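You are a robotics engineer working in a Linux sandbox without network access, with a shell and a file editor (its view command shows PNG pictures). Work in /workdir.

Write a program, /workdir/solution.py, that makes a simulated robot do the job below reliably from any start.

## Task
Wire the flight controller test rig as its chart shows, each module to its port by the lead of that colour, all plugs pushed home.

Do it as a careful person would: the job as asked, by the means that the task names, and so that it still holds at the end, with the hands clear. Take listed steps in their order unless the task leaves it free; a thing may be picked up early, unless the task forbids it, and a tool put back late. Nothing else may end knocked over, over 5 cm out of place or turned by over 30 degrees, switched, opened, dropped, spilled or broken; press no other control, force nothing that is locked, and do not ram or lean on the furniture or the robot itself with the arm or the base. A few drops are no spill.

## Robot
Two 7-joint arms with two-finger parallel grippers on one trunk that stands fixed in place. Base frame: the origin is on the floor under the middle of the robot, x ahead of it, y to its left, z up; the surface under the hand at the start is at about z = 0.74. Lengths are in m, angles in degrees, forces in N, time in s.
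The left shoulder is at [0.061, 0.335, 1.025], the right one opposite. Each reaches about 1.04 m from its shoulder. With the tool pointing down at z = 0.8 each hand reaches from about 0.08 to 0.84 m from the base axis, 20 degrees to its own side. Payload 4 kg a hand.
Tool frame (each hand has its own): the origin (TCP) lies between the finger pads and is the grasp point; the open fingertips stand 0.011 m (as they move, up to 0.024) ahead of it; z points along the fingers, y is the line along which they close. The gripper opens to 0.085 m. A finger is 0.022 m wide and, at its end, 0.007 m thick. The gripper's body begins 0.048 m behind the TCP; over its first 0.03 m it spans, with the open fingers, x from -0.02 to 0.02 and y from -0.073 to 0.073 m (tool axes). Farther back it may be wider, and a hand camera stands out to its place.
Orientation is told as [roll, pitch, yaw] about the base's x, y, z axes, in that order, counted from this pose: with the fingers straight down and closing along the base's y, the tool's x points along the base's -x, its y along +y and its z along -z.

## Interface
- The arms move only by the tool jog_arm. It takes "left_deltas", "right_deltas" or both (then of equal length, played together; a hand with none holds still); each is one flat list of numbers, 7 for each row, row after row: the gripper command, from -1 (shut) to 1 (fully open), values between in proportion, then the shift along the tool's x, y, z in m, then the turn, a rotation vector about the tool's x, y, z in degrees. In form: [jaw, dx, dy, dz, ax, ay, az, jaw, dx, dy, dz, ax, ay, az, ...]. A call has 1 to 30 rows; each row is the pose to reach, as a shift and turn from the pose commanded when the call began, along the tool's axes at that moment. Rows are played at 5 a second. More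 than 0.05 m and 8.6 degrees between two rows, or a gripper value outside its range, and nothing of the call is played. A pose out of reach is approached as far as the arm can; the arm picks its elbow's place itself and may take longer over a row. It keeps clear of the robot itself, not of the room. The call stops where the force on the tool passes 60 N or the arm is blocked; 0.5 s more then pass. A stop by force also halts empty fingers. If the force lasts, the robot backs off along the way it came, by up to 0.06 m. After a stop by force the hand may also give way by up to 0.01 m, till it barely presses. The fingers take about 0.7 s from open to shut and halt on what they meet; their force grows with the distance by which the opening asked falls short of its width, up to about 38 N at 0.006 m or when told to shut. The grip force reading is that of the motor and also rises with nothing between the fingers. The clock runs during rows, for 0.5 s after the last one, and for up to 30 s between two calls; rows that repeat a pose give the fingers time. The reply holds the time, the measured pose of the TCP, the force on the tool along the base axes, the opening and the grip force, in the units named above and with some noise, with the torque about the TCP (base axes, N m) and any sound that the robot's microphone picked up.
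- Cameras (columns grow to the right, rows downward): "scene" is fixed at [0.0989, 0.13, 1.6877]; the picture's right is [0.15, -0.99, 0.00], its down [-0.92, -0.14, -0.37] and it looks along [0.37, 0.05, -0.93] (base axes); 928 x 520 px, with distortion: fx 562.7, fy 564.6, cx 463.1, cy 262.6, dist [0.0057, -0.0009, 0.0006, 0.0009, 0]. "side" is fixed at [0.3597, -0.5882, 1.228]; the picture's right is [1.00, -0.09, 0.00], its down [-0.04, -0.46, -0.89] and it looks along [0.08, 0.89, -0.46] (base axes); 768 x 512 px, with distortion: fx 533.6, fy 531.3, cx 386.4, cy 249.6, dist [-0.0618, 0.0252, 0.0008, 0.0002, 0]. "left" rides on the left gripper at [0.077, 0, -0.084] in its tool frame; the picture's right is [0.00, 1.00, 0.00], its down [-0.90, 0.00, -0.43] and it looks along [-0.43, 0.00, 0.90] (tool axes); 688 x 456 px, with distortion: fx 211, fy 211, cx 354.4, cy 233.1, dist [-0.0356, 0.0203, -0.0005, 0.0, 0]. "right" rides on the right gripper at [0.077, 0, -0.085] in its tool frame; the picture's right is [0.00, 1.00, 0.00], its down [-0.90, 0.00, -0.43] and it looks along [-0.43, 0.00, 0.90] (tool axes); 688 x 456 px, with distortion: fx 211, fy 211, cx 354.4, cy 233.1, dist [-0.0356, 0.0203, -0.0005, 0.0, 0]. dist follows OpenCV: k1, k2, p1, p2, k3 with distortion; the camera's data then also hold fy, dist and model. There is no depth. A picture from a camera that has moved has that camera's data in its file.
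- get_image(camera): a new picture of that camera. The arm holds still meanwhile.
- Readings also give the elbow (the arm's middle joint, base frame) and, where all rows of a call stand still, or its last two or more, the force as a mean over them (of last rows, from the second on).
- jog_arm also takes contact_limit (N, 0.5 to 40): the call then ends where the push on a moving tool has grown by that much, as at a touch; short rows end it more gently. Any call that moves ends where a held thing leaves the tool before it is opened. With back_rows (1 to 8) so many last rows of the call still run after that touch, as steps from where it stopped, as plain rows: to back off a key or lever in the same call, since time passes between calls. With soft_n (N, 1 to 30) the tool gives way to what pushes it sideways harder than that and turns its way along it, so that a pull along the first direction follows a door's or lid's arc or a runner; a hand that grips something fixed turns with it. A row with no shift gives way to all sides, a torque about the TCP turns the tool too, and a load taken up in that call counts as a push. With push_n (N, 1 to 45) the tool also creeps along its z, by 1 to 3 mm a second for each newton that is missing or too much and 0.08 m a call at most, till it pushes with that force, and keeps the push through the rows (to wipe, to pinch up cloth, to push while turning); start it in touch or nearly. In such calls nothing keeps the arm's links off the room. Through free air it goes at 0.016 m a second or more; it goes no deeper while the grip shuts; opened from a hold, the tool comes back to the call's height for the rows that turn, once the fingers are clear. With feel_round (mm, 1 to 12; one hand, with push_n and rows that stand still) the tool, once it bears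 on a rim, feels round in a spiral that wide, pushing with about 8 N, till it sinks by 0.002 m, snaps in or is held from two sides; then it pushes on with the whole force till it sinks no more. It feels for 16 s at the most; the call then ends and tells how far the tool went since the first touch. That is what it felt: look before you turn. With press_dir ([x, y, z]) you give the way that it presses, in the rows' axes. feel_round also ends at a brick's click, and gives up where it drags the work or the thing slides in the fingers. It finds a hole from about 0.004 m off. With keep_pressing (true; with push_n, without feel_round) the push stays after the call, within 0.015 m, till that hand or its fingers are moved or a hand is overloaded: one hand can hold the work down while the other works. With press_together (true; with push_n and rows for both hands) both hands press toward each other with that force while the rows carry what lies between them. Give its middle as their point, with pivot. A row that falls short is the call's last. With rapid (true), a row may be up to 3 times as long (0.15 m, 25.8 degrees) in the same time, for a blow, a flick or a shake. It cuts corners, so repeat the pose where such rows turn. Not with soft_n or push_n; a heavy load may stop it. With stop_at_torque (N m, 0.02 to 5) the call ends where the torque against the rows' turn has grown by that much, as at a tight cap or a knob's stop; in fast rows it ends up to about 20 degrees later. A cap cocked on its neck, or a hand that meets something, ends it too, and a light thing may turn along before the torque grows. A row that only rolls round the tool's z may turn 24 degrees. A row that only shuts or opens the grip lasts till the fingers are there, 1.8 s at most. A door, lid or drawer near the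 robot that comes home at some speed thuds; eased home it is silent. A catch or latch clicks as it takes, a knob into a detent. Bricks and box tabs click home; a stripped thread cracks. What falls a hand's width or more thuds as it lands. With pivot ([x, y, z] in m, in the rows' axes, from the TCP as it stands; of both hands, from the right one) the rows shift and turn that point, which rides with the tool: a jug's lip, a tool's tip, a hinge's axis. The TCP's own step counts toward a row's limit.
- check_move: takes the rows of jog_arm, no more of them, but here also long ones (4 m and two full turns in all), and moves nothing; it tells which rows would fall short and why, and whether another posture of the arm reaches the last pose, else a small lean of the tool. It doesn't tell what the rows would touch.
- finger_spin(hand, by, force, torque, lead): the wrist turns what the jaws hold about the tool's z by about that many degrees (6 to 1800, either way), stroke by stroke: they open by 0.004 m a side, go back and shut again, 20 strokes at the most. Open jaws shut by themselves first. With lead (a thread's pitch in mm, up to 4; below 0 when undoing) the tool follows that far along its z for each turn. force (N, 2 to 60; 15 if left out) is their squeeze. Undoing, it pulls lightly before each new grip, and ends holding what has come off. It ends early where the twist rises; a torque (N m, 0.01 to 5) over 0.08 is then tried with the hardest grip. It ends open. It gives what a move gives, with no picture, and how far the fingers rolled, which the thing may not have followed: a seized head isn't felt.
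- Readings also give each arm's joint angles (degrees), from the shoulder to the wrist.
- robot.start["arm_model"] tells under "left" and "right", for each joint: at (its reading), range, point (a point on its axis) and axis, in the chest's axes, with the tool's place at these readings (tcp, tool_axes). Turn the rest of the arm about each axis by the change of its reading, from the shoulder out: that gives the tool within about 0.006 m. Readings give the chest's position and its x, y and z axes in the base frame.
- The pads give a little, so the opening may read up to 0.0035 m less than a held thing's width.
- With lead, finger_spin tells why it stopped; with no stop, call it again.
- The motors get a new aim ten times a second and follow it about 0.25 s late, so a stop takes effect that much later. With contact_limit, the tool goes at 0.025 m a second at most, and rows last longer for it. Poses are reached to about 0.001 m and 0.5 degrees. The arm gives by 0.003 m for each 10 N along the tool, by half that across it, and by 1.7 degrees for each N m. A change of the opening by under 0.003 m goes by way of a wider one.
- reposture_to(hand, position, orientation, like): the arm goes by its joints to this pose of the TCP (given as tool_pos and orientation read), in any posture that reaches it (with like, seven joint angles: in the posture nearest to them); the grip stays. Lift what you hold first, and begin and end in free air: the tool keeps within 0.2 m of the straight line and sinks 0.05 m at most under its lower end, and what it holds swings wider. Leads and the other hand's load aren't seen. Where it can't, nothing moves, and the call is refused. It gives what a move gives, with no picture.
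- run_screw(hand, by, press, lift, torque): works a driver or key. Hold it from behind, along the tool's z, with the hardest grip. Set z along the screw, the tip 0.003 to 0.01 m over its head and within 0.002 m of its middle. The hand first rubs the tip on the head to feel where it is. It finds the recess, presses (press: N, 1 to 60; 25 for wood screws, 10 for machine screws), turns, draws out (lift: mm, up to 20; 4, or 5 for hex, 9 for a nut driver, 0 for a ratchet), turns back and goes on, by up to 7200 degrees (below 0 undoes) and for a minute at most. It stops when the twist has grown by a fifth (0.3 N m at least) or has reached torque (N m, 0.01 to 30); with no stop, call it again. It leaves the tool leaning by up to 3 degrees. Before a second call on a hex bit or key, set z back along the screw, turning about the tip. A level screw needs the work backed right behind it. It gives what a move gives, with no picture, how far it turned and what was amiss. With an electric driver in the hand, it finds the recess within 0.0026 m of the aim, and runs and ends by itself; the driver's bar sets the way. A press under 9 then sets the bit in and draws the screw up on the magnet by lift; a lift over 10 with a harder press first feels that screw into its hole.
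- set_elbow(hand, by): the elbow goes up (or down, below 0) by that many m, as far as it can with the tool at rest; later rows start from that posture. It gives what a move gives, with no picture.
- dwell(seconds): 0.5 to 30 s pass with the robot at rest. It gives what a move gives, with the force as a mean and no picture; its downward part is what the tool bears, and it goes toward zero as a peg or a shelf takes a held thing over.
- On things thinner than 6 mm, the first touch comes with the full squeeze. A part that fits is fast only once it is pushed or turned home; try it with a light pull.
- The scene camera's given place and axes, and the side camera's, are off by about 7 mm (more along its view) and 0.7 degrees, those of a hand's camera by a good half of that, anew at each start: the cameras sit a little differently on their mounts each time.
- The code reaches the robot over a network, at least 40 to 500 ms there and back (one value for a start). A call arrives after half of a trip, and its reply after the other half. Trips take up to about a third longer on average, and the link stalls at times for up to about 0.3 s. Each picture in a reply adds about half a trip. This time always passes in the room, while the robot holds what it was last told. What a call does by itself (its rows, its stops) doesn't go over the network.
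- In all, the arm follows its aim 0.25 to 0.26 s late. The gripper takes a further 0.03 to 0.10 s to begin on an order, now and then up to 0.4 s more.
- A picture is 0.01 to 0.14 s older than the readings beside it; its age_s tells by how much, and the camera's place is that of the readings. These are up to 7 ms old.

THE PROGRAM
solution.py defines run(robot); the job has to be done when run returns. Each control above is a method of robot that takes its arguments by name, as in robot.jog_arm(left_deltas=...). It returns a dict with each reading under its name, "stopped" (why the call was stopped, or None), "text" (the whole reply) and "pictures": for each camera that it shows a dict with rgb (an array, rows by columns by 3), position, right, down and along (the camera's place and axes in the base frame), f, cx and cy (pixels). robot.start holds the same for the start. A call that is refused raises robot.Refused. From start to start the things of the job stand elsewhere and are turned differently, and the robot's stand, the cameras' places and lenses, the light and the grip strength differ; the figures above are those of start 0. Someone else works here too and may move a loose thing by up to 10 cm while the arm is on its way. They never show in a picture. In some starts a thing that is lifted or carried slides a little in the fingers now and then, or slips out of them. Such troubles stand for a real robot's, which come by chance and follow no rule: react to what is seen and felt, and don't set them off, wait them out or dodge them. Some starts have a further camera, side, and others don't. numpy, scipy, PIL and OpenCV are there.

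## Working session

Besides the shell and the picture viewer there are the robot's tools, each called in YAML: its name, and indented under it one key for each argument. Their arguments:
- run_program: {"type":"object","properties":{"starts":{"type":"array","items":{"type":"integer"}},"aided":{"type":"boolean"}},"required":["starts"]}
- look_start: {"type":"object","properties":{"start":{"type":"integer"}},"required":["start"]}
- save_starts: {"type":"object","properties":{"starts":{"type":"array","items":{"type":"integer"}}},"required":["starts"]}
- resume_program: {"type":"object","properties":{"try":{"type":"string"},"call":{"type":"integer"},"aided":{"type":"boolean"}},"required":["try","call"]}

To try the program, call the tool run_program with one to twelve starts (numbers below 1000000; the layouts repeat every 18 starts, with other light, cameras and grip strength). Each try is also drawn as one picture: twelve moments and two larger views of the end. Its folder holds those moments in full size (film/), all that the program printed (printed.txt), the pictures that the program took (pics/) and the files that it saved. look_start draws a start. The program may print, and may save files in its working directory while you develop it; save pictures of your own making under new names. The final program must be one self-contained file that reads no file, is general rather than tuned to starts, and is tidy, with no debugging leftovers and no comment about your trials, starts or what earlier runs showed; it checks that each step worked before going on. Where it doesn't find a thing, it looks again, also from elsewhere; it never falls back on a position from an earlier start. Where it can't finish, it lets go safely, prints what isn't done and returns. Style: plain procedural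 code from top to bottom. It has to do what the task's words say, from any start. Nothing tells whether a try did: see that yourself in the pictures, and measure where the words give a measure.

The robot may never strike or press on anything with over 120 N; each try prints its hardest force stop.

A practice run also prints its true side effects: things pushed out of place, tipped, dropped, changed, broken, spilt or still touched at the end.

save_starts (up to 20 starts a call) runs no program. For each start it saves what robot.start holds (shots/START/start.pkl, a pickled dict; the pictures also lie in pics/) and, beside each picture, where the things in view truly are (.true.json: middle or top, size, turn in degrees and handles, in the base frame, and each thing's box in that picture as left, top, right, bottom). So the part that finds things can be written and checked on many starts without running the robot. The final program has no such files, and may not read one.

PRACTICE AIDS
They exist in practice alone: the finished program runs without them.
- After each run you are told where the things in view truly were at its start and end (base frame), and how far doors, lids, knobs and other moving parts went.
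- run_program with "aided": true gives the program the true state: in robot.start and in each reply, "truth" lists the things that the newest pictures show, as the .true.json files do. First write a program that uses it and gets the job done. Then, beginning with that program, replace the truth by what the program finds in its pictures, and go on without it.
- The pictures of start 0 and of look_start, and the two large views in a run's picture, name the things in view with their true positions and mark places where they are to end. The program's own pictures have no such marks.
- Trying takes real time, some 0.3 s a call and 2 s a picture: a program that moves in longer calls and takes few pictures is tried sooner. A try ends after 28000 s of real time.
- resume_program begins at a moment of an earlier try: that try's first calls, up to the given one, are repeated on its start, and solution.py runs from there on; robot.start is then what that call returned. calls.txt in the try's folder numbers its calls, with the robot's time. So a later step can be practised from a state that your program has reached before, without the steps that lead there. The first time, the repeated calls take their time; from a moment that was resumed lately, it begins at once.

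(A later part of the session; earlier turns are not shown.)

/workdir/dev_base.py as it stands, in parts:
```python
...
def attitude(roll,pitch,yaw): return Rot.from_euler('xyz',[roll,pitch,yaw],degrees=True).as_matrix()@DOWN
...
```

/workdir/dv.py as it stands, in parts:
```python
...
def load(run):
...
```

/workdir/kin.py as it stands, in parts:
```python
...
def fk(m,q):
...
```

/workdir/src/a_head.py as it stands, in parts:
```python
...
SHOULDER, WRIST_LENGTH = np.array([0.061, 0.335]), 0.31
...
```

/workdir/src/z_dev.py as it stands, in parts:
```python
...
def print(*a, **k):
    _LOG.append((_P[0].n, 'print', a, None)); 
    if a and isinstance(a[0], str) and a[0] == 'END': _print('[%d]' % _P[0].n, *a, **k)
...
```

```bash
cd /workdir && cat dv.py lg.py show.py kin.py t15.py t9.py; ls runs runs/* | head -80; nproc
```

```text
import pickle,glob,time,sys,os
def _load():
    files=sorted(f for f in glob.glob('/workdir/src/[a-w]_*.py'))
    return ''.join(open(f).read() for f in files)
exec(_load())
np.set_printoptions(precision=4,suppress=True,linewidth=200)
def load(run):
    L=pickle.load(open(f'/workdir/runs/{run}/log.pkl','rb'))
    pics=[];rig=mount=None;last=None
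    for n,name,kw,e in L:
        if name=='print':
            if kw and isinstance(kw[0],str) and kw[0]=='rig': rig,mount=kw[1],kw[3]
        elif e.get('pictures'):
            for c,p in e['pictures'].items():
                p=dict(p); p['rgb']=cv2.imdecode(p['rgb'],1); p['n']=n; p['truth']=e.get('truth'); p['last']=last; p['cam']=c; pics.append(p)
        elif 'left_tool_pos' in e: last=e
    return L,pics,rig,mount
def ortho(view,rig,step=0.001,z=0.0065):
    g=plane_grid(from_rig(rig,[-0.15,0,z]),-turn_z(rig[3])[:,1],-turn_z(rig[3])[:,0],0.38,0.2,step)
    return sample(view['rgb'],project(view,g))
def save(name,im): cv2.imwrite('/workdir/tmp/'+name,np.ascontiguousarray(im[...,::-1]) if im.ndim==3 else im)
def tile(ims,n):
    ims=list(ims)+[np.zeros_like(ims[0])]*(-len(ims)%n)
    return np.vstack([np.hstack(ims[i:i+n]) for i in range(0,len(ims),n)])
SET=['008_start0','007_start1','008_start2','007_start3']+[f'008_start{i}' for i in range(4,10)]
from dv import *
def f(p): return '(%d,%d,%d)'%(round(-p[0]*1000),round(p[1]*1000),round(p[2])) if len(p)>2 else '(%d,%d)'%(round(-p[0]*1000),round(p[1]*1000))
def lines(run):
    L=pickle.load(open(f'/workdir/runs/{run}/log.pkl','rb')); out=[]
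    for n,name,a,e in L:
        if name!='print':
            if 'refused' in e: out[-1]+=' REFUSED '+e['refused'][:80]; continue
            h=[l for l in e.get('text','').splitlines() if l.startswith('heard') and 'snap' not in l]
            if h and out: out[-1]+=f' !!{n}:{h[0][7:]}'
            if e.get('stopped') and out and 'changed' not in e['stopped'] and 'feel_round' not in a: out[-1]+=f" !!{n}:{e['stopped'][15:70]}"
            if any('out of reach' in k for k in e) and out: out[-1]+=f" !!{n}:REACH{e['left_joint angles']}"
            continue
        k=a[0]
        if k=='state':
            miss=[c[0]+str(len(a[3][c])) for c in CHART if len(a[3][c])!=len(set(CHART[c])-a[1])]
            out.append(f'{n} '+('MISSING '+','.join(miss)+' ' if miss else ''))
        elif k=='move':
            m=a[1]; out[-1]+=('none' if m is None else f"{m['colour'][0].upper()}{f(m['plug'])}>{m['socket'] or f(m['spot'])} v{m['value']:.0f}")
        elif k=='hover': out[-1]+=f" m{a[2]:.2f}"+(' nogrip' if not a[3] else '' if a[3][:4]==[0,-0.004,7,0] and a[3][4]<1 else ' g'+str(a[3]).replace(' ',''))
        elif k=='push': out[-1]+=f" w{a[2]*1000:.1f} gap{a[3]*1000:.1f}"+('' if a[4] else ' NOSNAP')
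        elif k!='rig': 
            if not out: out.append('')
            out[-1]+=' '+' '.join(str(x) for x in a)[:110]
    return out
if __name__=='__main__':
  for r in sys.argv[1:]:
    print('##',r); print('\n'.join(lines(r)))
from dv import *
# usage: show.py run ov [from to] | show.py run pic|crop n n n
run=sys.argv[1]; L,pics,rig,mount=load(run)
def lab(im,t):
    im=np.ascontiguousarray(im); cv2.putText(im,str(t),(5,im.shape[0]-8),0,0.55,(255,255,0),2); return im
if sys.argv[2]=='ov':
    a,b=(int(sys.argv[3]),int(sys.argv[4])) if len(sys.argv)>4 else (0,9999)
    st={n:kw for n,name,kw,e in L if name=='print' and kw[0]=='state'}; mv={n:kw[1] for n,name,kw,e in L if name=='print' and kw[0]=='move'}
    ps=[p for p in pics if p['n'] in st and a<=p['n']<=b]
    step=0.0018 if len(ps)>9 else 0.0014
    ims=[]
    px=lambda q:(int(round((0.34-q[1])/step)),int(round((0.03-q[0])/step)))
    for p in ps:
        g=plane_grid(from_rig(rig,[-0.135,-0.025,0.0065]),[0,-1,0],[-1,0,0],0.365,0.165,step); v=make_view(p,mount)
        im=np.ascontiguousarray(sample(v['rgb'],project(v,g)))
        for c,pl in st[p['n']][3].items():
            for q in pl: cv2.line(im,px(q),px(q[:2]+0.018*turn_z(q[2])[:2,0]),(0,0,0),1)
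        m=mv.get(p['n'])
        if m:
            for q in m['after']: cv2.circle(im,px(q),4,(255,0,255),1)
        ims.append(lab(im,p['n']))
    save('m.png',tile(ims,4 if len(ps)>9 else 3))
else:
    ns=[int(a) for a in sys.argv[3:]]
    crop=np.s_[100:380,200:510] if sys.argv[2]=='crop' else np.s_[:,:]
    ims=[lab(p['rgb'][crop],p['n']) for p in pics if p['n'] in ns]
    save('m.png',tile(ims,min(len(ims),5 if sys.argv[2]=='crop' else 2)))
import numpy as np,pickle
from scipy.spatial.transform import Rotation as Rot
from scipy.optimize import least_squares
DOWN=np.diag([-1.,1.,-1.])
def attitude(roll,pitch,yaw): return Rot.from_euler('xyz',[roll,pitch,yaw],degrees=True).as_matrix()@DOWN
def fk(m,q):
    R=np.eye(3); t=np.zeros(3); pts=[]
    for at,p,a,v in zip(m['at'],m['point'],m['axis'],q):
        p=np.array(p); a=np.array(a)/np.linalg.norm(a)
        pts.append(R@p+t)
        Q=Rot.from_rotvec(a*np.radians(v-at)).as_matrix()
        t=t+R@(p-Q@p); R=R@Q
    c=np.array([0,0,1.0249])
    return R@m['tcp']+t+c,R@np.array(m['tool_axes']).T,np.array(pts)+c
def ik(m,p,R,q0,swivel):
    def res(q):
        P,Q,pts=fk(m,q)
        s,e,w=pts[1],pts[3],pts[5]
        u=(w-s)/np.linalg.norm(w-s); side=np.cross([0,0,1],u); side/=np.linalg.norm(side); up=np.cross(u,side)
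        ang=np.degrees(np.arctan2((e-s)@side,(e-s)@up))
        return np.r_[(P-p)*1000,Rot.from_matrix(Q@R.T).as_rotvec(degrees=True)*5,(ang-swivel)*0.1]
    s=least_squares(res,q0)
    return (s.x+180)%360-180,np.linalg.norm(s.fun[:6])
if __name__=='__main__':
    d=pickle.load(open('shots/0/start.pkl','rb'))
    np.set_printoptions(precision=0,suppress=True,linewidth=200)
    for s in range(18):
        e=pickle.load(open(f'shots/{s}/start.pkl','rb')); print(s,e['left_joint angles'],e['right_joint angles'])
    m=d['arm_model']['left']
    for tilt in (0,-15):
      for sw in (-20,-45):
        print('tilt',tilt,'swivel',sw)
        for x in (0.25,0.45,0.62):
            for y in (0.5,0.35,0.15,-0.12):
                q,e=ik(m,[x,y,0.77],attitude(0,tilt,0),[0,30,0,90,180,-60,0],sw)
                print(x,y,q,round(e,1),fk(m,q)[2][3]*1000)
# plan offline with the V model
from dv import *
COL={'red':(220,40,40),'orange':(240,130,30),'green':(40,170,70),'white':(240,240,240),'yellow':(240,210,30),'blue':(40,90,220)}
rows=[]
for r in SET[int(sys.argv[1]):int(sys.argv[2])]:
    L,pics,rig,mount=load(r); job={'rig':rig,'wired':set(),'failed':[]}
    sheet=flatten(job,make_view(pics[7],mount),(-0.16,-0.03),(0.16,0.38),0.001)
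    loose={c:sorted((p for p,_ in find_plugs(sheet,c,2)),key=lambda p:-p[1]) for c in CHART}
    line=[];ims=[]
    for k in range(34):
        if len(job['wired'])==12: break
        t0=time.time(); m=choose_move(job,sheet,loose)
        if m is None: line.append('NONE'); break
        c=m['colour']; A=m['after']
        if m['socket']: job['wired'].add(m['socket'])
        line.append(f"{c[0].upper()}{m['socket'][:4] if m['socket'] else (m['spot']*[-100,100,1]).round().astype(int).tolist()}:{m['value']:.0f}".replace(' ',''))
        loose[c]=[lying_pose(A,s) for s in (0,1) if sockets_of(c)[s] not in job['wired']]
        mk=draw(sheet,[plug_outline(p) for p in loose[c]]).astype(np.uint8)
        pts=np.rint((np.array([A[0],bend_of(A),A[1]])-sheet['xy'][0,0])/0.001).astype(np.int32)[:,::-1]
        cv2.polylines(mk,[np.ascontiguousarray(pts)],False,1,3); sheet['masks'][c]=mk.astype(np.float32)
        im=np.full(mk.shape+(3,),70,np.uint8)
        for cc in CHART: im[sheet['masks'][cc]>0.4]=COL[cc]
        ims.append(cv2.resize(im[::-1,::-1],None,fx=0.4,fy=0.4,interpolation=cv2.INTER_AREA))
    print(r,len(line),round(time.time()-t0,1),' '.join(line)); rows+=ims+[ims[0]*0]*(-len(ims)%6)
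save('m.png',tile(rows,6))
from dv import *
from collections import defaultdict
def true_plugs(truth,rig):
    out=[]
    for t in truth:
        if t['name'].endswith('plug'):
            h=wrap(t['yaw']+90-rig[3]); c=to_rig(rig,t['centre'])+turn_z(h)[:,0]*(0.023-t['size'][2]/2)
            out.append((t['name'].split()[0],np.array([c[0],c[1],h]),t))
    return out
def err(p,q):
    a,c=in_plug_frame(q,p[:2]); return np.array([a*1000,c*1000,wrap(p[2]-q[2])])
if __name__=='__main__':
  E=defaultdict(list); ims=[]
  for r in SET:
    L,pics,rig,mount=load(r); job={'rig':rig}
    T=true_plugs(pics[7]['truth'],rig); t0=time.time()
    sh=flatten(job,make_view(pics[7],mount),(-0.16,0),(0.16,0.37),0.001)
    ims.append((sh['masks']['white'][::-1,::-1]*255).astype(np.uint8))
    line=[]
    for c in CHART:
        F=find_plugs(sh,c,2); line.append((c,[round(float(m),2) for p,m in F]))
        for cc,q,t in T:
            if cc==c:
                p,m=min(F,key=lambda f:np.linalg.norm(f[0][:2]-q[:2])); E[c,'ov'].append(np.r_[err(p,q),m])
    print(r,round(time.time()-t0,2),line)
    for (c,q,t),pic in zip(sorted(T,key=lambda a:-a[2]['centre'][1])[1::2],pics[8:]):
        t0=time.time()
        q0=q+[0.003,-0.002,6]
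        sh=flatten(job,make_view(pic,mount),q0[:2],(0.06,0.06),0.0005)
        p,m=fit_plug(sh,c,q0[:2],[q0[2]]); E[c,'near'].append(np.r_[err(p,q),m,time.time()-t0])
  for k in sorted(E):
    a=np.array(E[k]); print(k,'mean',a.mean(0).round(2),'sd',a.std(0).round(2),'max',abs(a).max(0).round(2))
  save('m.png',tile(ims,2))
runs:
002_start0
003_start0
004_start0
005_start0
006_start0
007_start1
007_start2
007_start3
008_start0
008_start2
008_start4
008_start5
008_start6
008_start7
008_start8
008_start9
009_start0
009_start1
009_start2
009_start3
010_start0
010_start2
010_start5
011_start0
011_start6
012_start0
012_start1
012_start10
012_start14
012_start2
012_start3
012_start5
012_start8

runs/002_start0:
calls.txt
film
film.png
pics
printed.txt
shots.pkl
solution.py

runs/003_start0:
calls.txt
film
film.png
pics
printed.txt
shots.pkl
solution.py

runs/004_start0:
calls.txt
film
film.png
pics
printed.txt
shots.pkl
solution.py

runs/005_start0:
calls.txt
film
film.png
pics
printed.txt
shots.pkl
solution.py

runs/006_start0:
calls.txt
film
film.png
pics
printed.txt
shots.pkl
solution.py

2
```

View /workdir/start0/pics/000_scene.png

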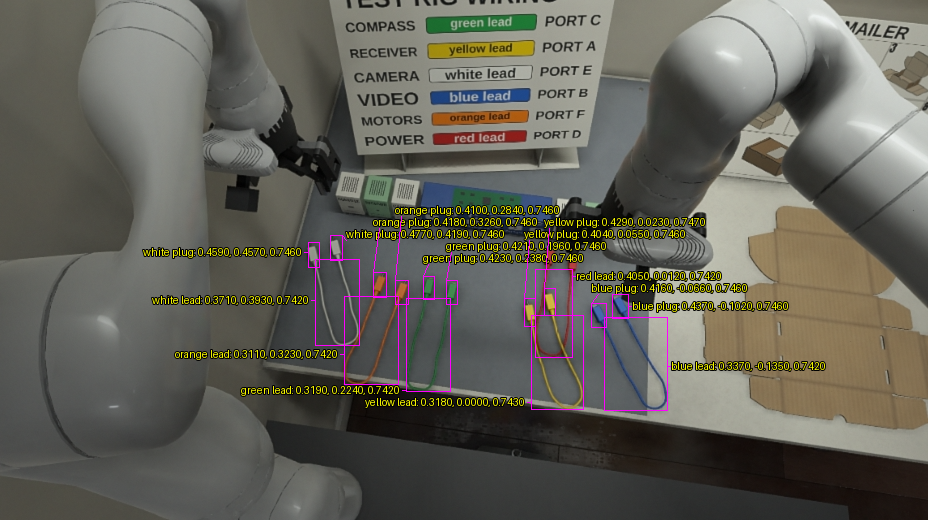

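```bash
cd /workdir && python3 lg.py 012_start0 012_start1 012_start3 012_start14 && python3 show.py 012_start3 ov
```

```text
## 012_start0
21 Y(121,-134,18)>(235,-230,-54) v13 m0.03 g[0,-0.004,7,0,3.03]
31 Y(148,-98,-1)>(235,-50,22) v7 m0.02 g[0,-0.004,7,0,3.03]
42 R(36,-126,-6)>D v3 m0.02 g[0,-0.007,7,0,1.415] w14.4 gap-0.2
58 R(37,-164,-27)>POWER v1 m0.02 g[0,-0.004,14,0,0.24] w13.9 gap0.2
74 O(131,170,-9)>(85,210,-22) v22 m0.02
84 O(133,132,-38)>MOTORS v19 m0.03 w14.0 gap1.4
98 O(153,91,90)>(85,-10,46) v11 m0.13 g[0,0.004,7,0,1.03]
109 O(84,-12,50)>F v1 m0.03 g[0,-0.007,7,0,0.726] w13.8 gap0.6
125 W(73,263,25)>(215,150,-64) v11 m0.06 g[0,-0.004,0,8,0.58]
136 G(127,40,-4)>C v3 m0.01 w13.9 gap1.4
151 G(96,94,43)>COMPASS v1 m0.02 w13.9 gap0.7
167 W(215,150,-65)>(125,-50,-49) v15 m0.05 g[0,-0.004,0,0,0.18]
178 W(107,255,61)>CAMERA v3 m0.04 w13.9 gap0.1
194 W(123,-45,-66)>E v1 m0.04 w13.9 gap0.0
210 Y(232,-47,23)>RECEIVER v7 m0.02 w14.1 gap0.6
226 Y(208,-19,-99)>A v1 m0.02 w14.3 gap0.6
242 B(131,-220,30)>(85,10,33) v11 m0.01
252 B(100,-246,-49)>VIDEO v2 m0.02 w14.3 gap0.8
265 B(90,12,45)>B v1 m0.02 w14.0 gap1.1
281  END 12 [] 0
## 012_start1
21 B(48,-232,19)>(125,-330,-43) v5 m0.02
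32 B(63,-191,5)>(155,-280,39) v2 m0.01 g[0,-0.007,7,0,0.776]
43 Y(102,-151,-9)>(235,-300,-68) v5 m0.02 g[0,-0.014,7,0,2.135]
53 Y(96,-112,4)>(195,-250,-28) v3 m0.02 g[0,-0.014,7,0,1.53]
64 R(42,-65,5)>POWER v4 m0.02 w14.1 gap0.7
80 R(45,-40,47)>D v1 m0.02 g[0,-0.004,21,0,0.45] w13.9 gap-0.2
96 O(49,189,15)>(165,-170,-59) v17 m0.05
107 O(122,101,41)>F v3 m0.03 w14.0 gap0.3
122 O(162,-173,-73)>MOTORS v1 m0.02 w14.1 gap0.5
136 G(91,58,-6)>COMPASS v4 m0.01 w14.2 gap0.8
152 MISSING w0 G(91,28,-61)>C v1 m0.01 w14.1 gap0.9
168 MISSING w0 Y(194,-250,-29)>RECEIVER v10 m0.02 w14.1 gap0.8
184 MISSING w0 Y(193,-34,-94)>A v1 m0.02 w14.0 gap1.2
200 MISSING w0 B(156,-278,39)>(85,10,38) v12 m0.02
211 MISSING w0 B(117,-298,-72)>VIDEO v3 m0.02 g[0,-0.004,7,0,2.183] w14.2 gap1.3
226 MISSING w0 B(90,3,46)>B v1 m0.02 w13.8 gap0.9
242 MISSING w0 none
244 MISSING w0 none
246 MISSING w0  END 10 [] 0
## 012_start3
21 Y(115,-117,22)>(215,10,61) v11 m0.02 g[0,-0.004,7,0,3.03]
32 Y(98,-152,8)>(235,-40,-32) v6 m0.03 g[0,-0.004,0,0,0.18]
43 R(50,-62,10)>D v3 m0.02 w13.9 gap0.5
59 R(40,-99,-10)>POWER v1 m0.02 g[0,-0.007,7,0,1.645] w14.3 gap0.6
72 O(110,110,6)>(75,-160,-38) v14 m0.04
83 O(113,143,59)>F v3 m0.02 w14.0 gap-0.6
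99 MISSING g1 O(81,-151,-38)>MOTORS v1 m0.03 w14.2 gap-0.2
115 MISSING y0 G(114,-24,62)>COMPASS v5 m0.21 g[0,0.004,7,0,1.03]
125 MISSING y0 G(96,1,31)>COMPASS v20 m0.02 g[0,-0.004,7,0,2.92] w14.1 gap1.7
141 MISSING y0 G(76,17,62)>C v1 m0.20 g[0,0.004,7,0,1.03] !!148:pop
152 MISSING y0 G(88,111,-71)>C v1 m0.03 w14.0 gap0.4
168 MISSING y0 W(170,200,15)>E v4 m0.03 w13.8 gap0.6
183 MISSING y0 W(164,185,91)>CAMERA v1 m0.04 w14.1 gap0.3
197 MISSING y0 B(197,-190,18)>B v8 m0.01 w14.1 gap0.9
212 MISSING y0 B(163,-188,-91)>VIDEO v1 m0.01 w14.1 gap0.2
228 MISSING y0 none
230 MISSING y0 none
232 MISSING y0  END 10 ['heard: pop'] 0
## 012_start14
21 Y(61,-158,-7)>(235,-240,-84) v11 m0.03 g[0,-0.007,7,0,1.382]
32 Y(57,-115,-12)>(235,-190,8) v7 m0.02 g[0,-0.014,7,0,1.53]
42 R(41,-76,-9)>POWER v5 m0.02 w13.9 gap1.0
58 R(36,-52,40)>D v2 m0.03 g[0,-0.007,21,0,1.303] w13.9 gap0.7
73 O(101,111,32)>(85,-160,-37) v12 m0.05 g[0,0.004,7,0,1.304]
83 O(82,-157,-52)>MOTORS v5 m0.03 w14.2 gap0.4
99 O(148,50,82)>F v1 m0.03 w14.2 gap0.0
114 W(105,211,15)>(195,-50,-59) v5 m0.07 g[0,-0.004,0,0,0.18] !!121:2 (left hand): the arm was blocked; the commanded pose  fell short stopped in row 2 (left hand): the arm was blocked; the commanded pose is now the measured one [-48.
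125 W(104,205,14)>(195,-50,-59) v5 m0.06 g[0,-0.004,0,0,0.18] !!132:3 (left hand): the arm was blocked (upper arm on someth fell short stopped in row 3 (left hand): the arm was blocked (upper arm on something outside); the commanded p
136 W(108,205,16)>(195,-50,-59) v5 m0.05 g[0,-0.004,0,0,0.18] !!143:2 (left hand): the arm was blocked (upper arm on someth fell short stopped in row 2 (left hand): the arm was blocked (upper arm on something outside); the commanded p
147 W(105,204,15)>(195,-50,-59) v5 m0.13 g[0,-0.004,0,0,0.18] !!152:2 (left hand): the arm was blocked (upper arm on someth
158 G(65,18,51)>COMPASS v11 m0.01 g[0,-0.007,7,0,0.587] !!165:14 (left hand): the arm was blocked (upper arm on somet carry stopped in row 14 (left hand): the arm was blocked (upper arm on something outside); the commanded pose 
170 G(45,-68,9)>C v7 m0.01 g[0,-0.007,21,0,4.367] w13.9 gap0.6
184 G(74,64,0)>COMPASS v1 m0.02 g[0,-0.007,7,0,0.733] w13.8 gap0.2
200 W(115,240,47)>CAMERA v3 m0.03 w14.0 gap0.4
216 W(190,-45,-90)>E v1 m0.04 g[0,-0.004,0,0,0.18] w13.9 gap0.4
231 Y(234,-189,4)>RECEIVER v7 m0.02 w14.2 gap0.5
247 Y(200,-31,-100)>A v2 m0.02 g[0,-0.004,-6,0,0.36] w13.9 gap0.8
263 B(170,-227,40)>B v6 m0.02 w14.3 gap1.1
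277 B(131,-192,-81)>VIDEO v1 m0.01 w13.9 gap0.7
289  END 12 [] 0
```

View /workdir/tmp/m.png

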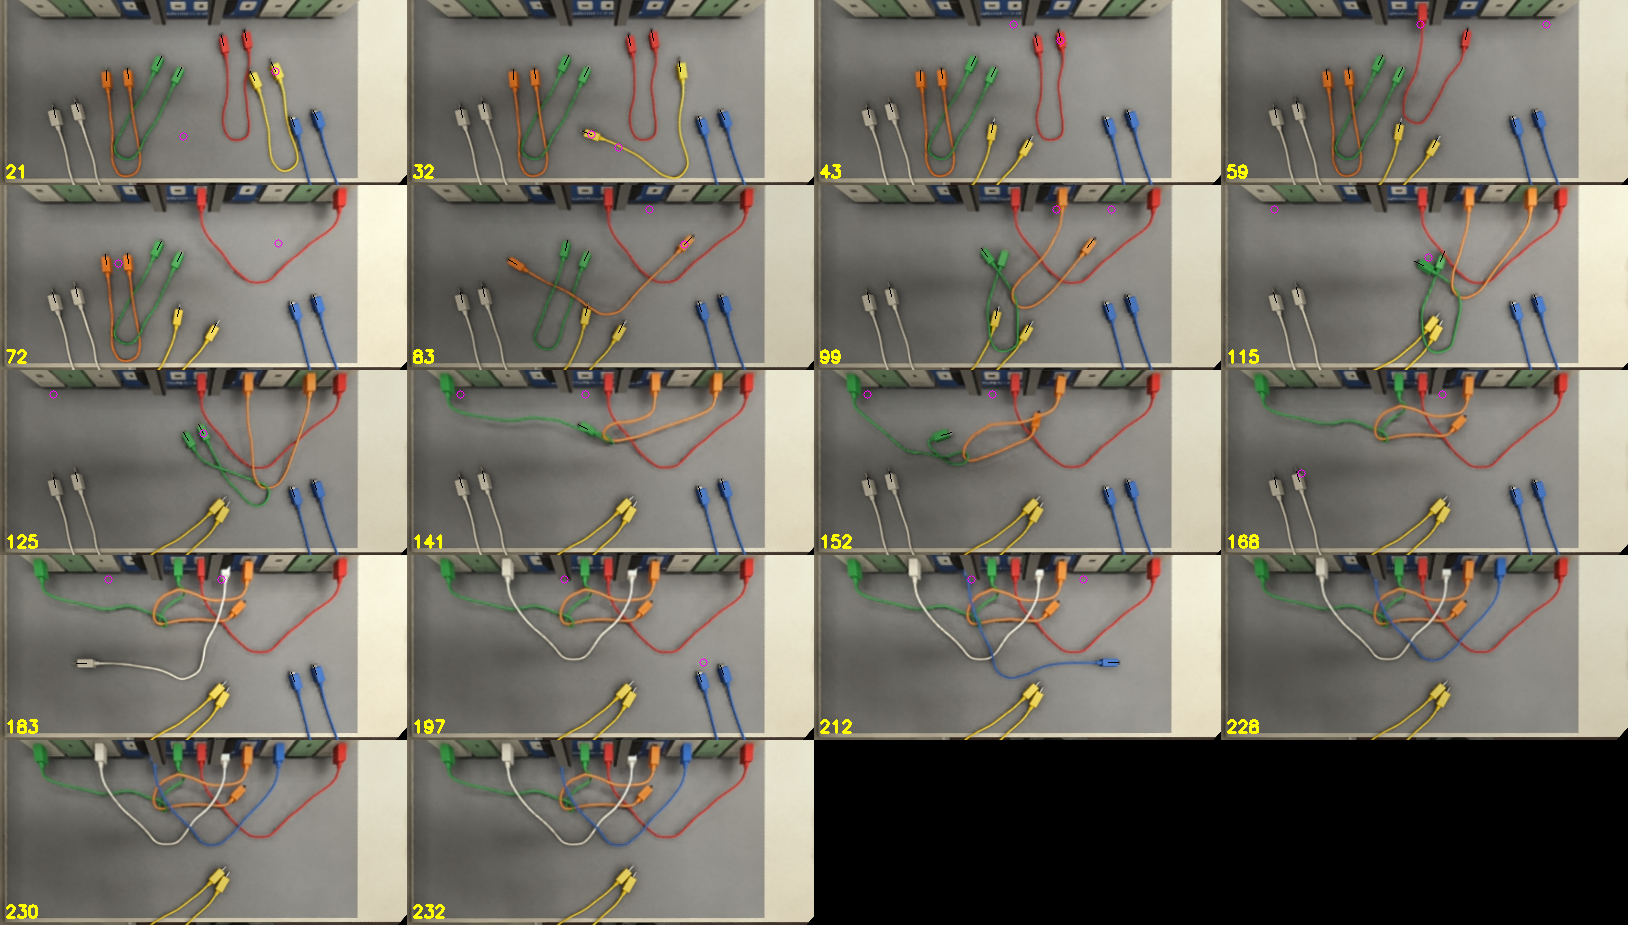

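```bash
cd /workdir && cat > t17.py <<'E'
from dv import *
import kin
m=pickle.load(open('shots/0/start.pkl','rb'))['arm_model']['left']
print({k:np.array(v).round(3).tolist() for k,v in m.items()})
def swivel(q):
    P,Q,pts=kin.fk(m,q); s,e,w=pts[1],pts[3],pts[5]
    u=(w-s)/np.linalg.norm(w-s); side=np.cross([0,0,1],u); side/=np.linalg.norm(side); up=np.cross(u,side)
    return np.degrees(np.arctan2((e-s)@side,(e-s)@up))
for r in sys.argv[1:]:
    L,pics,rig,mount=load(r)
    R=[(n,e) for n,name,kw,e in L if name!='print' and 'left_elbow' in e]
    E=np.array([e['left_elbow'] for n,e in R]); J=np.array([e['left_joint angles'] for n,e in R]); S=np.array([swivel(q) for q in J])
    print(r,rig,'wall',round(rig[1]+0.34,3),'elbow y',E[6:,1].min(),E[6:,1].max(),'z',E[6:,2].min(),E[6:,2].max())
    print('  jmin',J[6:].min(0),'jmax',J[6:].max(0)); print('  swivel',S[6::8].round())
E
python3 t17.py 012_start0 012_start1 012_start2 012_start3 012_start5 012_start8 012_start10 012_start14 011_start0 011_start6
```

```text
Traceback (most recent call last):
  File "/workdir/t17.py", line 4, in <module>
    print({k:np.array(v).round(3).tolist() for k,v in m.items()})
             ~~~~~~~~~~~~~~~~~^^^
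numpy._core._exceptions._UFuncOutputCastingError: Cannot cast ufunc 'multiply' output from dtype('float64') to dtype('bool') with casting rule 'same_kind'
```

View /workdir/start0/pics/000_side.png

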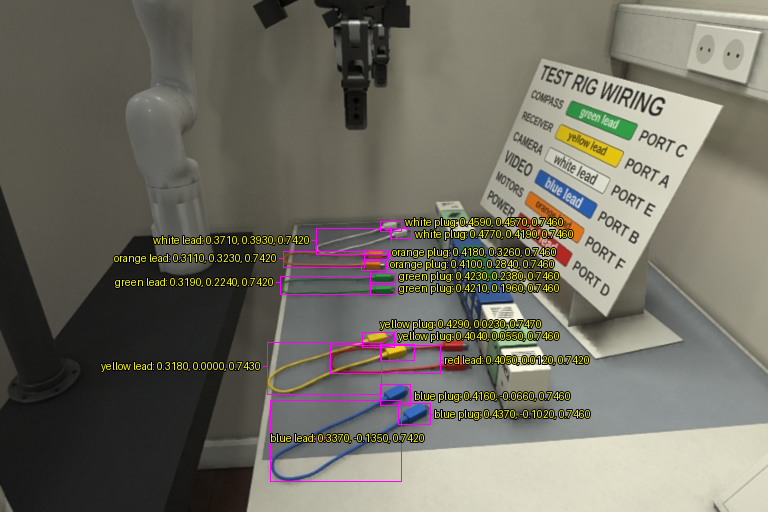

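```bash
cd /workdir && sed -i 's/^print({k.*/print(m)/' t17.py && python3 t17.py 012_start0 012_start1 012_start2 012_start3 012_start5 012_start8 012_start10 012_start14 011_start0 011_start6
```

```text
{'at': [12.87, 9.65, 28.94, 92.46, -4.74, 79.1, -163.39], 'range': [[-175.0, 175.0], [-126.0, 126.0], [-175.0, 175.0], [2.0, 145.0], [-175.0, 175.0], [-117.0, 117.0], [-175.0, 175.0]], 'point': [[0.06, 0.33, -0.1284], [0.0612, 0.3352, 0.0], [0.097, 0.3336, 0.2074], [0.1331, 0.3196, 0.4143], [0.3309, 0.3721, 0.3744], [0.4307, 0.4017, 0.3544], [0.4307, 0.4015, 0.1869]], 'axis': [[0.0, 0.0, -1.0], [0.2227, 0.9749, 0.0], [0.1634, -0.0373, 0.9858], [-0.2702, 0.9594, 0.0811], [0.9409, 0.281, -0.189], [-0.2861, 0.9582, 0.0], [0.0001, 0.0, -1.0]], 'slides': [False, False, False, False, False, False, False], 'tcp': [0.4308, 0.4015, 0.0449], 'tool_axes': [[-1.0, -0.0003, -0.0001], [-0.0003, 1.0, 0.0], [0.0001, 0.0, -1.0]]}
012_start0 [0.5477 0.1555 0.7399 0.0423] wall 0.496 elbow y -0.0738 0.2805 z 1.1403 1.4277
  jmin [ 12.3  16.    4.7  60.3 107.5 -83.6 -54.9] jmax [ 90.3  73.2  94.5 139.4 166.3 -12.6 104.3]
  swivel [-34. -69. -43. -37. -35. -26. -45. -19. -38. -46. -41. -31.  -9. -16. -31. -20.  -7. -28. -21. -26. -23. -18.  -2. -25. -30. -32. -34. -19.]
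012_start1 [0.5477 0.2057 0.7398 0.0167] wall 0.546 elbow y -0.0738 0.2728 z 1.1443 1.4185
  jmin [ 12.8  20.9  21.4  69.6 103.4 -78.9 -50.5] jmax [ 93.1  73.1  92.6 132.8 159.1 -16.1 124.5]
  swivel [-25. -64. -61. -45. -46. -36. -49. -61. -26. -33. -36. -27. -41. -23. -26. -34. -29. -31. -33. -60. -34. -45. -50. -36. -29.]
012_start2 [ 0.5978  0.1556  0.7404 -0.031 ] wall 0.496 elbow y -0.0783 0.2295 z 1.0905 1.3932
  jmin [ 25.5  28.5  37.   45.5 105.3 -89.3 -75.4] jmax [ 93.4  80.4  91.7 136.  148.5 -30.2 151.8]
  swivel [-38. -68. -69. -52. -53. -66. -63. -73. -58. -49. -70. -54. -63. -22. -48. -37. -53. -21. -62. -47. -57. -27. -52. -44. -44. -34. -52. -46. -46. -41.]
012_start3 [0.5474 0.2557 0.7401 0.0081] wall 0.596 elbow y -0.0241 0.3294 z 1.2289 1.4296
  jmin [  1.8  15.5  20.4  75.8 100.  -75.4 -26.2] jmax [ 90.6  59.7  86.2 140.2 164.2 -15.5 130.3]
  swivel [-19. -52. -46. -38. -42. -41. -33. -32. -39. -27. -43. -28. -31. -50. -39. -40. -27. -38. -30. -36. -23. -37. -36.]
012_start5 [ 0.5975  0.2551  0.7394 -0.015 ] wall 0.595 elbow y -0.0423 0.2576 z 1.1659 1.3869
  jmin [ 13.6  29.7  35.8  64.   99.5 -83.6 -26.1] jmax [ 80.9  69.7  88.9 138.7 149.6 -26.3 148.6]
  swivel [-29. -50. -40. -49. -58. -62. -53. -54. -65. -54. -49. -43. -35. -42. -65. -70. -56. -49. -50. -53. -49. -52. -44.]
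012_start8 [0.648  0.1556 0.7394 0.0439] wall 0.496 elbow y -0.0715 0.2023 z 1.1083 1.3613
  jmin [ 22.5  36.6  32.5  22.8 107.8 -96.3 -56.6] jmax [ 80.1  77.9  88.8 125.7 145.5 -35.9 123.9]
  swivel [-39. -64. -65. -54. -54. -53. -63. -41. -58. -51. -61. -74. -61. -45. -53. -34. -54. -52. -51. -54. -42. -47. -48. -67. -40. -45. -47. -51.]
012_start10 [0.4979 0.1554 0.7403 0.0315] wall 0.495 elbow y -0.0805 0.3245 z 1.1251 1.44
  jmin [  2.9   8.    1.4  70.8 108.3 -81.3 -73.7] jmax [ 95.3  75.3  98.1 135.7 173.2 -10.7  90.7]
  swivel [-29. -74. -45. -13. -12. -24. -29. -34. -17. -15. -20. -16. -25. -10. -14. -15. -21.  -1. -23. -17. -36. -11. -27. -24. -11.]
012_start14 [0.4978 0.2555 0.7403 0.0696] wall 0.596 elbow y -0.0786 0.5367 z 1.1021 1.4429
  jmin [-59.2   6.1 -77.8  86.    6.7 -83.2 -27.3] jmax [102.6  78.3 109.7 142.  174.1  65.3 158.3]
  swivel [-19.  20.  27.  23.  26.  -4.   8.   9.  20.   6.  27.  24.  25.  24.  23.  18.   7.   6. -24. -28. -20.  -8. -15. -24. -12. -40. -56. -42. -52.]
011_start0 [0.5476 0.1555 0.7404 0.0326] wall 0.496 elbow y -0.0731 0.1787 z 1.1397 1.3875
  jmin [  39.6   30.     9.8    2.1  107.  -117.8  -57.4] jmax [ 89.8  73.3  94.3 128.4 172.4 -25.   83. ]
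  swivel [-33. -70. -23.]
011_start6 [0.6473 0.1555 0.74   0.0256] wall 0.496 elbow y -0.0628 0.1529 z 1.132 1.3486
  jmin [  37.2   39.     6.6    2.2  114.4 -118.7  -51.5] jmax [ 75.5  74.2  84.3 109.5 174.8 -38.5  74.6]
  swivel [-42. -61. -25.]
```

```bash
cd /workdir && python3 show.py 012_start1 ov 90 200
```

```text
(no output)
```

View /workdir/tmp/m.png

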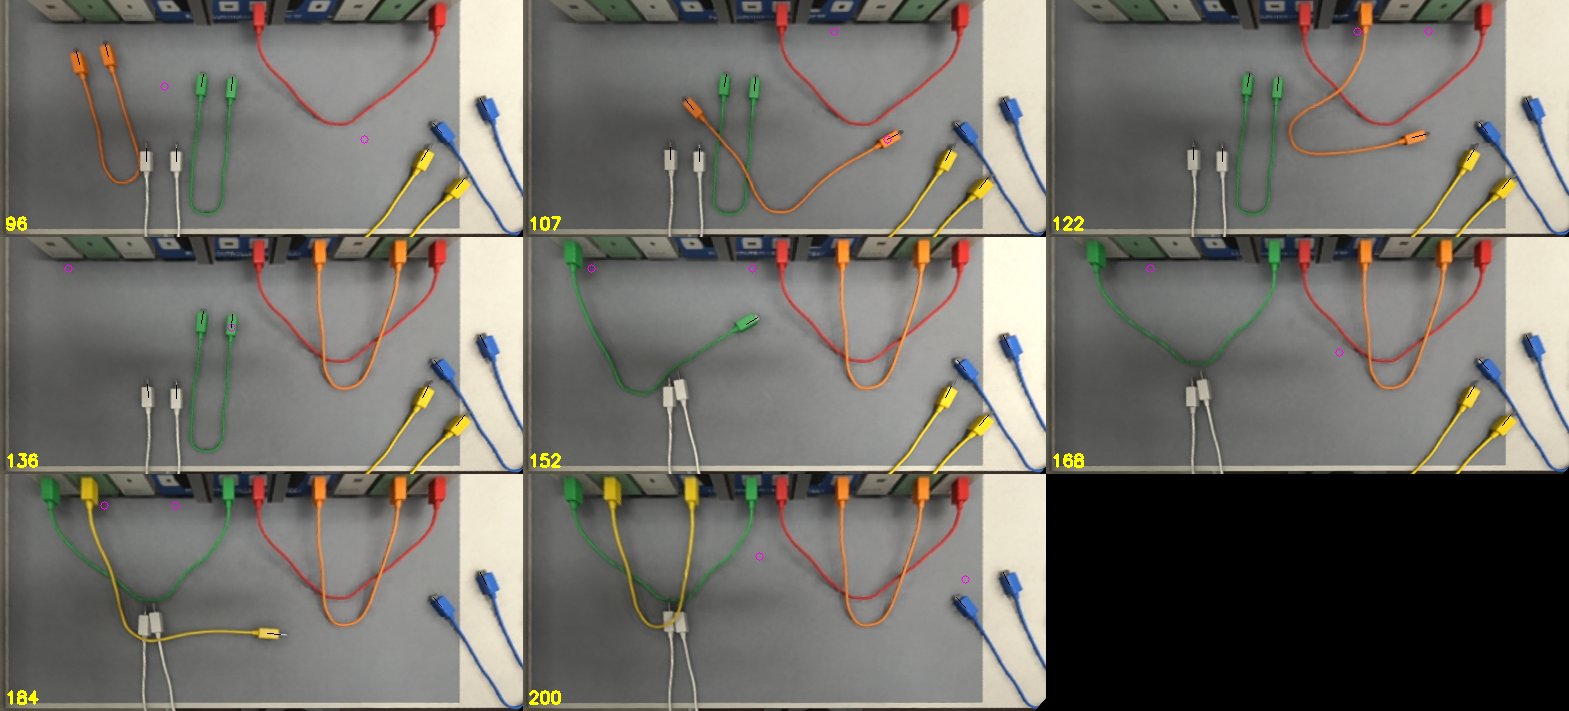

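```bash
cd /workdir && cat > sim.py <<'E'
# offline model of the arm's IK (damped least squares)
import numpy as np,pickle
from scipy.spatial.transform import Rotation as Rot
M=pickle.load(open('/workdir/shots/0/start.pkl','rb'))['arm_model']['left']
AT=np.radians(M['at']); PT=np.array(M['point']); AX=np.array(M['axis']); AX/=np.linalg.norm(AX,axis=1,keepdims=True); RG=np.radians(M['range'])
C=np.array([0,0,1.0249])
def rod(a,t):
    K=np.array([[0,-a[2],a[1]],[a[2],0,-a[0]],[-a[1],a[0],0]]); return np.eye(3)+np.sin(t)*K+(1-np.cos(t))*K@K
def fk(q):
    R=np.eye(3); t=C.copy(); P=[];A=[]
    for at,p,a,v in zip(AT,PT,AX,q):
        P.append(R@p+t); A.append(R@a); Q=rod(a,v-at); t=t+R@(p-Q@p); R=R@Q
    return R@M['tcp']+t,R@np.array(M['tool_axes']).T,np.array(P),np.array(A)
def swivel(q):
    pts=fk(q)[2]; s,e,w=pts[1],pts[3],pts[5]
    u=(w-s)/np.linalg.norm(w-s); side=np.cross([0,0,1],u); side/=np.linalg.norm(side); up=np.cross(u,side)
    return np.degrees(np.arctan2((e-s)@side,(e-s)@up))
def step(q,p,R,W=np.ones(7),it=4):
    q=q.copy()
    for _ in range(it):
        x,Q,P,A=fk(q); J=np.vstack([np.cross(A,x-P).T,A.T*0.3])
        e=np.r_[p-x,0.3*Rot.from_matrix(R@Q.T).as_rotvec()]
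        q=np.clip(q+W*(J.T@np.linalg.solve((J*W)@J.T+1e-5*np.eye(6),e)),RG[:,0],RG[:,1])
    return q
E
cat > t18.py <<'E'
from dv import *
import sim
L,pics,rig,mount=load(sys.argv[1]); prev=None; out=[]
for n,name,kw,e in L:
    if name=='print' or 'left_tool_pos' not in e: continue
    if name=='jog_arm' and 'left_deltas' in kw and prev and not e['stopped']:
        q=q0=np.radians(prev['left_joint angles']); p0,R0=sim.fk(q)[:2]
        rows=np.array(kw['left_deltas']).reshape(-1,7)
        for r in rows: q=sim.step(q,p0+R0@r[1:4],R0@Rotation.from_rotvec(r[4:],degrees=True).as_matrix())
        q1=np.radians(e['left_joint angles'])
        if len(rows)>5 and n<int(sys.argv[2]): print(n,len(rows),np.round([sim.swivel(q0),sim.swivel(q1),sim.swivel(q)]),np.degrees(q1).round(),np.degrees(q1-q).round())
    prev=e
E
python3 t18.py 012_start0 130
```

```text
8 9 [-38. -34. -36.] [ 74.  38.  61. 128. 112. -26.  34.] [-1. -1. -1.  0.  1.  1. -0.]
10 8 [-34. -42. -43.] [ 45.  47.  64. 117. 123. -49.  26.] [ 0. -0. -1.  0.  0.  1. -0.]
12 11 [-42. -24. -24.] [ 39.  36.  43. 123. 113. -33.  84.] [-0.  0. -0. -0. -0. -0. -0.]
14 12 [-24. -76. -61.] [ 89.  73.  88. 108. 114. -59. -20.] [  2.  10.  12.   0. -11. -12.   8.]
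16 8 [-76. -64. -65.] [ 85.  66.  77.  95. 112. -61.   4.] [-0. -0. -1. -0.  0.  1. -0.]
18 8 [-64. -56. -56.] [ 75.  60.  69.  92. 118. -67.  36.] [-0. -0. -0. -0.  0. -0. -0.]
20 11 [-56. -56. -55.] [ 81.  42.  94. 102. 138. -84.  21.] [ 1.  1.  1.  0. -0. -0.  1.]
22 11 [-56. -69. -70.] [ 88.  66.  85. 104. 113. -73.  -5.] [-0. -0. -0.  0.  0.  0.  0.]
25 9 [-69. -69. -69.] [ 87.  70.  80. 106. 108. -69.  -4.] [-0.  0. -0. -0.  0. -0. -0.]
27 19 [-69. -32. -53.] [ 90.  45.  49. 110. 127. -42.  42.] [ -9. -12. -21.   0.  15.  17. -11.]
28 6 [-32. -32. -32.] [ 88.  48.  46. 110. 124. -40.  45.] [-0. -0. -0.  0.  0.  0. -0.]
30 13 [-32. -39. -39.] [ 79.  31.  80. 102. 148. -75.   9.] [-0. -0. -1. -0.  0. -0. -0.]
32 10 [-39. -44. -43.] [ 85.  47.  66. 114. 125. -49.  10.] [ 0.  1.  1.  0. -1.  0.  0.]
35 8 [-43. -43. -42.] [ 81.  52.  60. 116. 116. -44.  16.] [ 0.  0.  1.  0. -0. -0. -0.]
38 14 [-43. -35. -47.] [ 90.  41.  59. 130. 125. -35. -13.] [ -6.  -7. -12.  -1.   8.  10.  -9.]
41 10 [-33. -29. -29.] [ 74.  25.  68. 102. 155. -70.   1.] [-0.  0. -1.  0. -0.  1.  0.]
43 11 [-29. -37. -37.] [ 66.  49.  52.  93. 136. -53.   5.] [ 0. -0.  0. -1.  0. -1. -0.]
46 9 [-37. -36. -36.] [ 65.  54.  48.  96. 130. -46.   8.] [ 0. -0.  0.  0.  0.  0. -0.]
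49 14 [-36. -33. -33.] [ 61.  44.  51. 110. 133. -43.  16.] [ 1.  0.  1. -1.  1. -1. -1.]
57 10 [-35. -29. -29.] [ 74.  25.  69. 102. 155. -70.   2.] [-1. -0.  0. -0. -0. -0.  1.]
59 12 [-29. -29. -30.] [ 66.  45.  43.  99. 135. -39.  26.] [-0. -0. -1.  0.  1.  1. -1.]
62 9 [-28. -27. -26.] [ 61.  49.  37. 100. 129. -32.  32.] [ 0.  0.  0. -0.  0. -0. -0.]
65 13 [-26. -44. -44.] [ 80.  57.  56.  86. 134. -51. -16.] [ 1.  0.  1.  0. -1. -0.  0.]
73 13 [-45. -29. -29.] [ 75.  25.  69. 102. 155. -70.   1.] [ 0. -0.  0.  0.  0.  0.  0.]
75 11 [-29. -21. -21.] [ 34.  29.  46. 129. 134. -31.  57.] [-0.  0. -1. -1.  2.  0. -2.]
78 8 [-19. -18. -16.] [ 22.  36.  32. 132. 116. -22.  75.] [ 1.  0.  2. -0.  0. -1.  0.]
80 12 [-18. -21. -21.] [ 18.  36.  37. 122. 128. -32.  80.] [-0. -0.  0.  0. -1.  0.  1.]
81 6 [-21. -19. -20.] [ 15.  39.  33. 123. 123. -29.  84.] [-0. -0. -0.  0. -0.  0.  0.]
83 12 [-19. -27. -27.] [ 73.  24.  66. 102. 156. -70.  -0.] [-1. -0. -1. -0.  0. -0. -0.]
85 11 [-27. -15. -17.] [ 29.  26.  35. 129. 139. -30.  76.] [-3. -1. -4.  0.  3.  2. -4.]
88 9 [-14. -10. -11.] [ 17.  34.  19. 131. 124. -18.  92.] [-1.  0. -1.  0. -1.  1.  1.]
91 23 [-11. -37. -37.] [ 70.  52.  49.  88. 138. -53. -11.] [-1. -1. -1.  0.  0.  0.  0.]
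97 13 [-38. -24. -25.] [ 70.  22.  61. 102. 159. -69.  -2.] [-1. -0. -1. -0.  0. -0. -0.]
99 18 [-24. -47. -47.] [ 67.  47.  73. 123. 129. -52. -55.] [ 0.  1.  0.  0. -1.  0.  0.]
102 9 [-46. -46. -45.] [ 62.  52.  65. 125. 120. -46. -47.] [ 0.  0.  1. -0. -0. -1.  0.]
105 15 [-46. -40. -40.] [ 65.  49.  58. 110. 131. -47. -29.] [-0.  0.  0.  0. -1. -0.  1.]
106 6 [-40. -40. -40.] [ 64.  52.  55. 110. 128. -44. -28.] [ 0. -0.  0. -0. -0.  0. -0.]
108 12 [-40. -23. -24.] [ 71.  22.  61. 102. 159. -68.  -3.] [-1. -1. -1.  0.  0.  0. -0.]
110 12 [-23. -42. -42.] [ 69.  48.  62. 108. 135. -52. -37.] [ 0.  0.  1. -0. -0. -0.  0.]
113 8 [-42. -41. -41.] [ 66.  53.  56. 110. 128. -46. -34.] [-0. -0. -0. -0.  0. -0. -0.]
116 16 [-41. -30. -30.] [ 63.  45.  45. 102. 140. -44.   0.] [-0.  0. -1. -0.  1.  0. -0.]
124 11 [-31. -22. -22.] [ 69.  21.  58. 102. 161. -68.  -5.] [-1. -0. -1. -0.  0. -0. -0.]
126 14 [-22. -33. -34.] [ 28.  43.  52. 108. 146. -49.  15.] [-0. -0. -1.  0.  0.  0. -1.]
129 8 [-33. -33. -33.] [ 25.  49.  47. 110. 140. -42.  18.] [ 0.  0.  0. -0.  0.  0. -0.]
```

```bash
cd /workdir && cat > t19.py <<'E'
from dv import *
import sim
L,pics,rig,mount=load('012_start14')
for n,name,kw,e in L:
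    if name!='print' and 'left_tool_pos' in e and n<24 and name!='get_image': print(n,name,e['left_tool_pos'],e['left_orientation'],e['left_joint angles'],round(sim.swivel(np.radians(e['left_joint angles']))))
X=[];Y=[]
for r in (0,1,2,3,5,8,10):
    L,pics,rig,mount=load(f'012_start{r}')
    for n,name,kw,e in L:
        if name=='jog_arm' and n>21 and e['left_tool_pos'][2]<0.83:
            p=np.array(e['left_tool_pos']); R=attitude(*e['left_orientation']); w=(p-0.31*R[:,2])[:2]-SHOULDER
            X.append([1,np.linalg.norm(w),np.degrees(np.arctan2(w[1],w[0])),sim.swivel(np.radians(e['left_joint angles']))]); Y.append(e['left_joint angles'][6]+e['left_orientation'][2])
X=np.array(X);Y=np.array(Y)
for k in (3,4):
    c=np.linalg.lstsq(X[:,:k],Y,rcond=None)[0]; r=Y-X[:,:k]@c; print(c,r.std(),r.min(),r.max())
print(X.min(0),X.max(0),Y.min(),Y.max())
E
python3 t19.py
```

```text
1 jog_arm [0.4051, 0.4788, 1.1223] [0.0, 0.0, 0.0] [-6.4, 8.2, 20.6, 83.9, -2.9, 88.3, -153.1] -4
2 reposture_to [0.3399, 0.1315, 1.1644] [4.7, -1.9, -103.8] [32.6, 0.4, -2.5, 84.6, 0.0, 89.9, -111.4] 0
3 reposture_to [0.6782, 0.1522, 1.3353] [30.8, 69.5, -142.5] [75.3, 12.2, 55.5, 84.0, 45.0, 30.0, -70.1] -15
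4 reposture_to [0.6184, -0.0071, 1.2736] [-61.1, -7.1, 48.0] [81.5, 19.2, 78.3, 85.2, 116.1, -43.8, -28.1] -29
5 reposture_to [0.3975, 0.1981, 1.0183] [-0.6, 0.3, 0.2] [81.8, 26.9, 88.7, 103.1, 151.9, -78.2, 12.9] -37
6 jog_arm [0.3996, 0.2003, 1.0198] [0.0, 0.0, 0.3] [82.0, 27.0, 89.0, 102.8, 152.3, -78.1, 12.7] -38
8 jog_arm [0.3993, 0.2527, 0.831] [0.2, -19.8, -0.4] [54.8, 25.1, 47.9, 142.0, 91.9, -13.9, 73.1] -19
10 jog_arm [0.4398, 0.4162, 0.8092] [0.0, -5.0, 25.1] [29.1, 42.3, 60.9, 122.2, 122.9, -44.1, 43.2] -37
12 jog_arm [0.4434, 0.3331, 0.8102] [-0.1, -15.1, -30.1] [20.1, 31.1, 38.0, 130.5, 110.6, -30.8, 105.3] -19
14 jog_arm [0.4422, 0.1946, 0.8096] [0.2, -25.1, 34.7] [43.2, 32.4, 7.9, 125.2, 54.8, 24.2, 57.6] -4
16 jog_arm [0.4422, 0.0647, 0.8074] [-0.2, -15.3, 0.2] [28.7, 35.7, -17.7, 113.8, 47.5, 28.1, 96.0] 11
18 jog_arm [0.4382, 0.0854, 0.8125] [0.0, -5.1, -29.9] [6.8, 41.1, -39.3, 108.3, 41.6, 40.0, 139.6] 26
20 jog_arm [0.3641, 0.2532, 0.9842] [0.0, 0.2, -0.4] [-30.2, 9.5, -49.9, 112.1, 8.2, 62.1, 157.1] 9
22 jog_arm [0.4316, 0.1003, 0.8264] [0.3, -7.0, -6.3] [10.0, 36.2, -34.7, 111.5, 40.0, 38.4, 116.1] 21
[ 73.6577 -51.6239   1.1454] 9.599931102459571 -31.725692542022742 28.125804449959205
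[  82.995  -129.4514    1.0799   -0.5973] 5.22770794021786 -26.739519182966788 25.330856993132763
[  1.       0.2698 -69.9705 -79.8881] [ 1.      0.6825 23.2618  0.1049] -44.4 101.6
```

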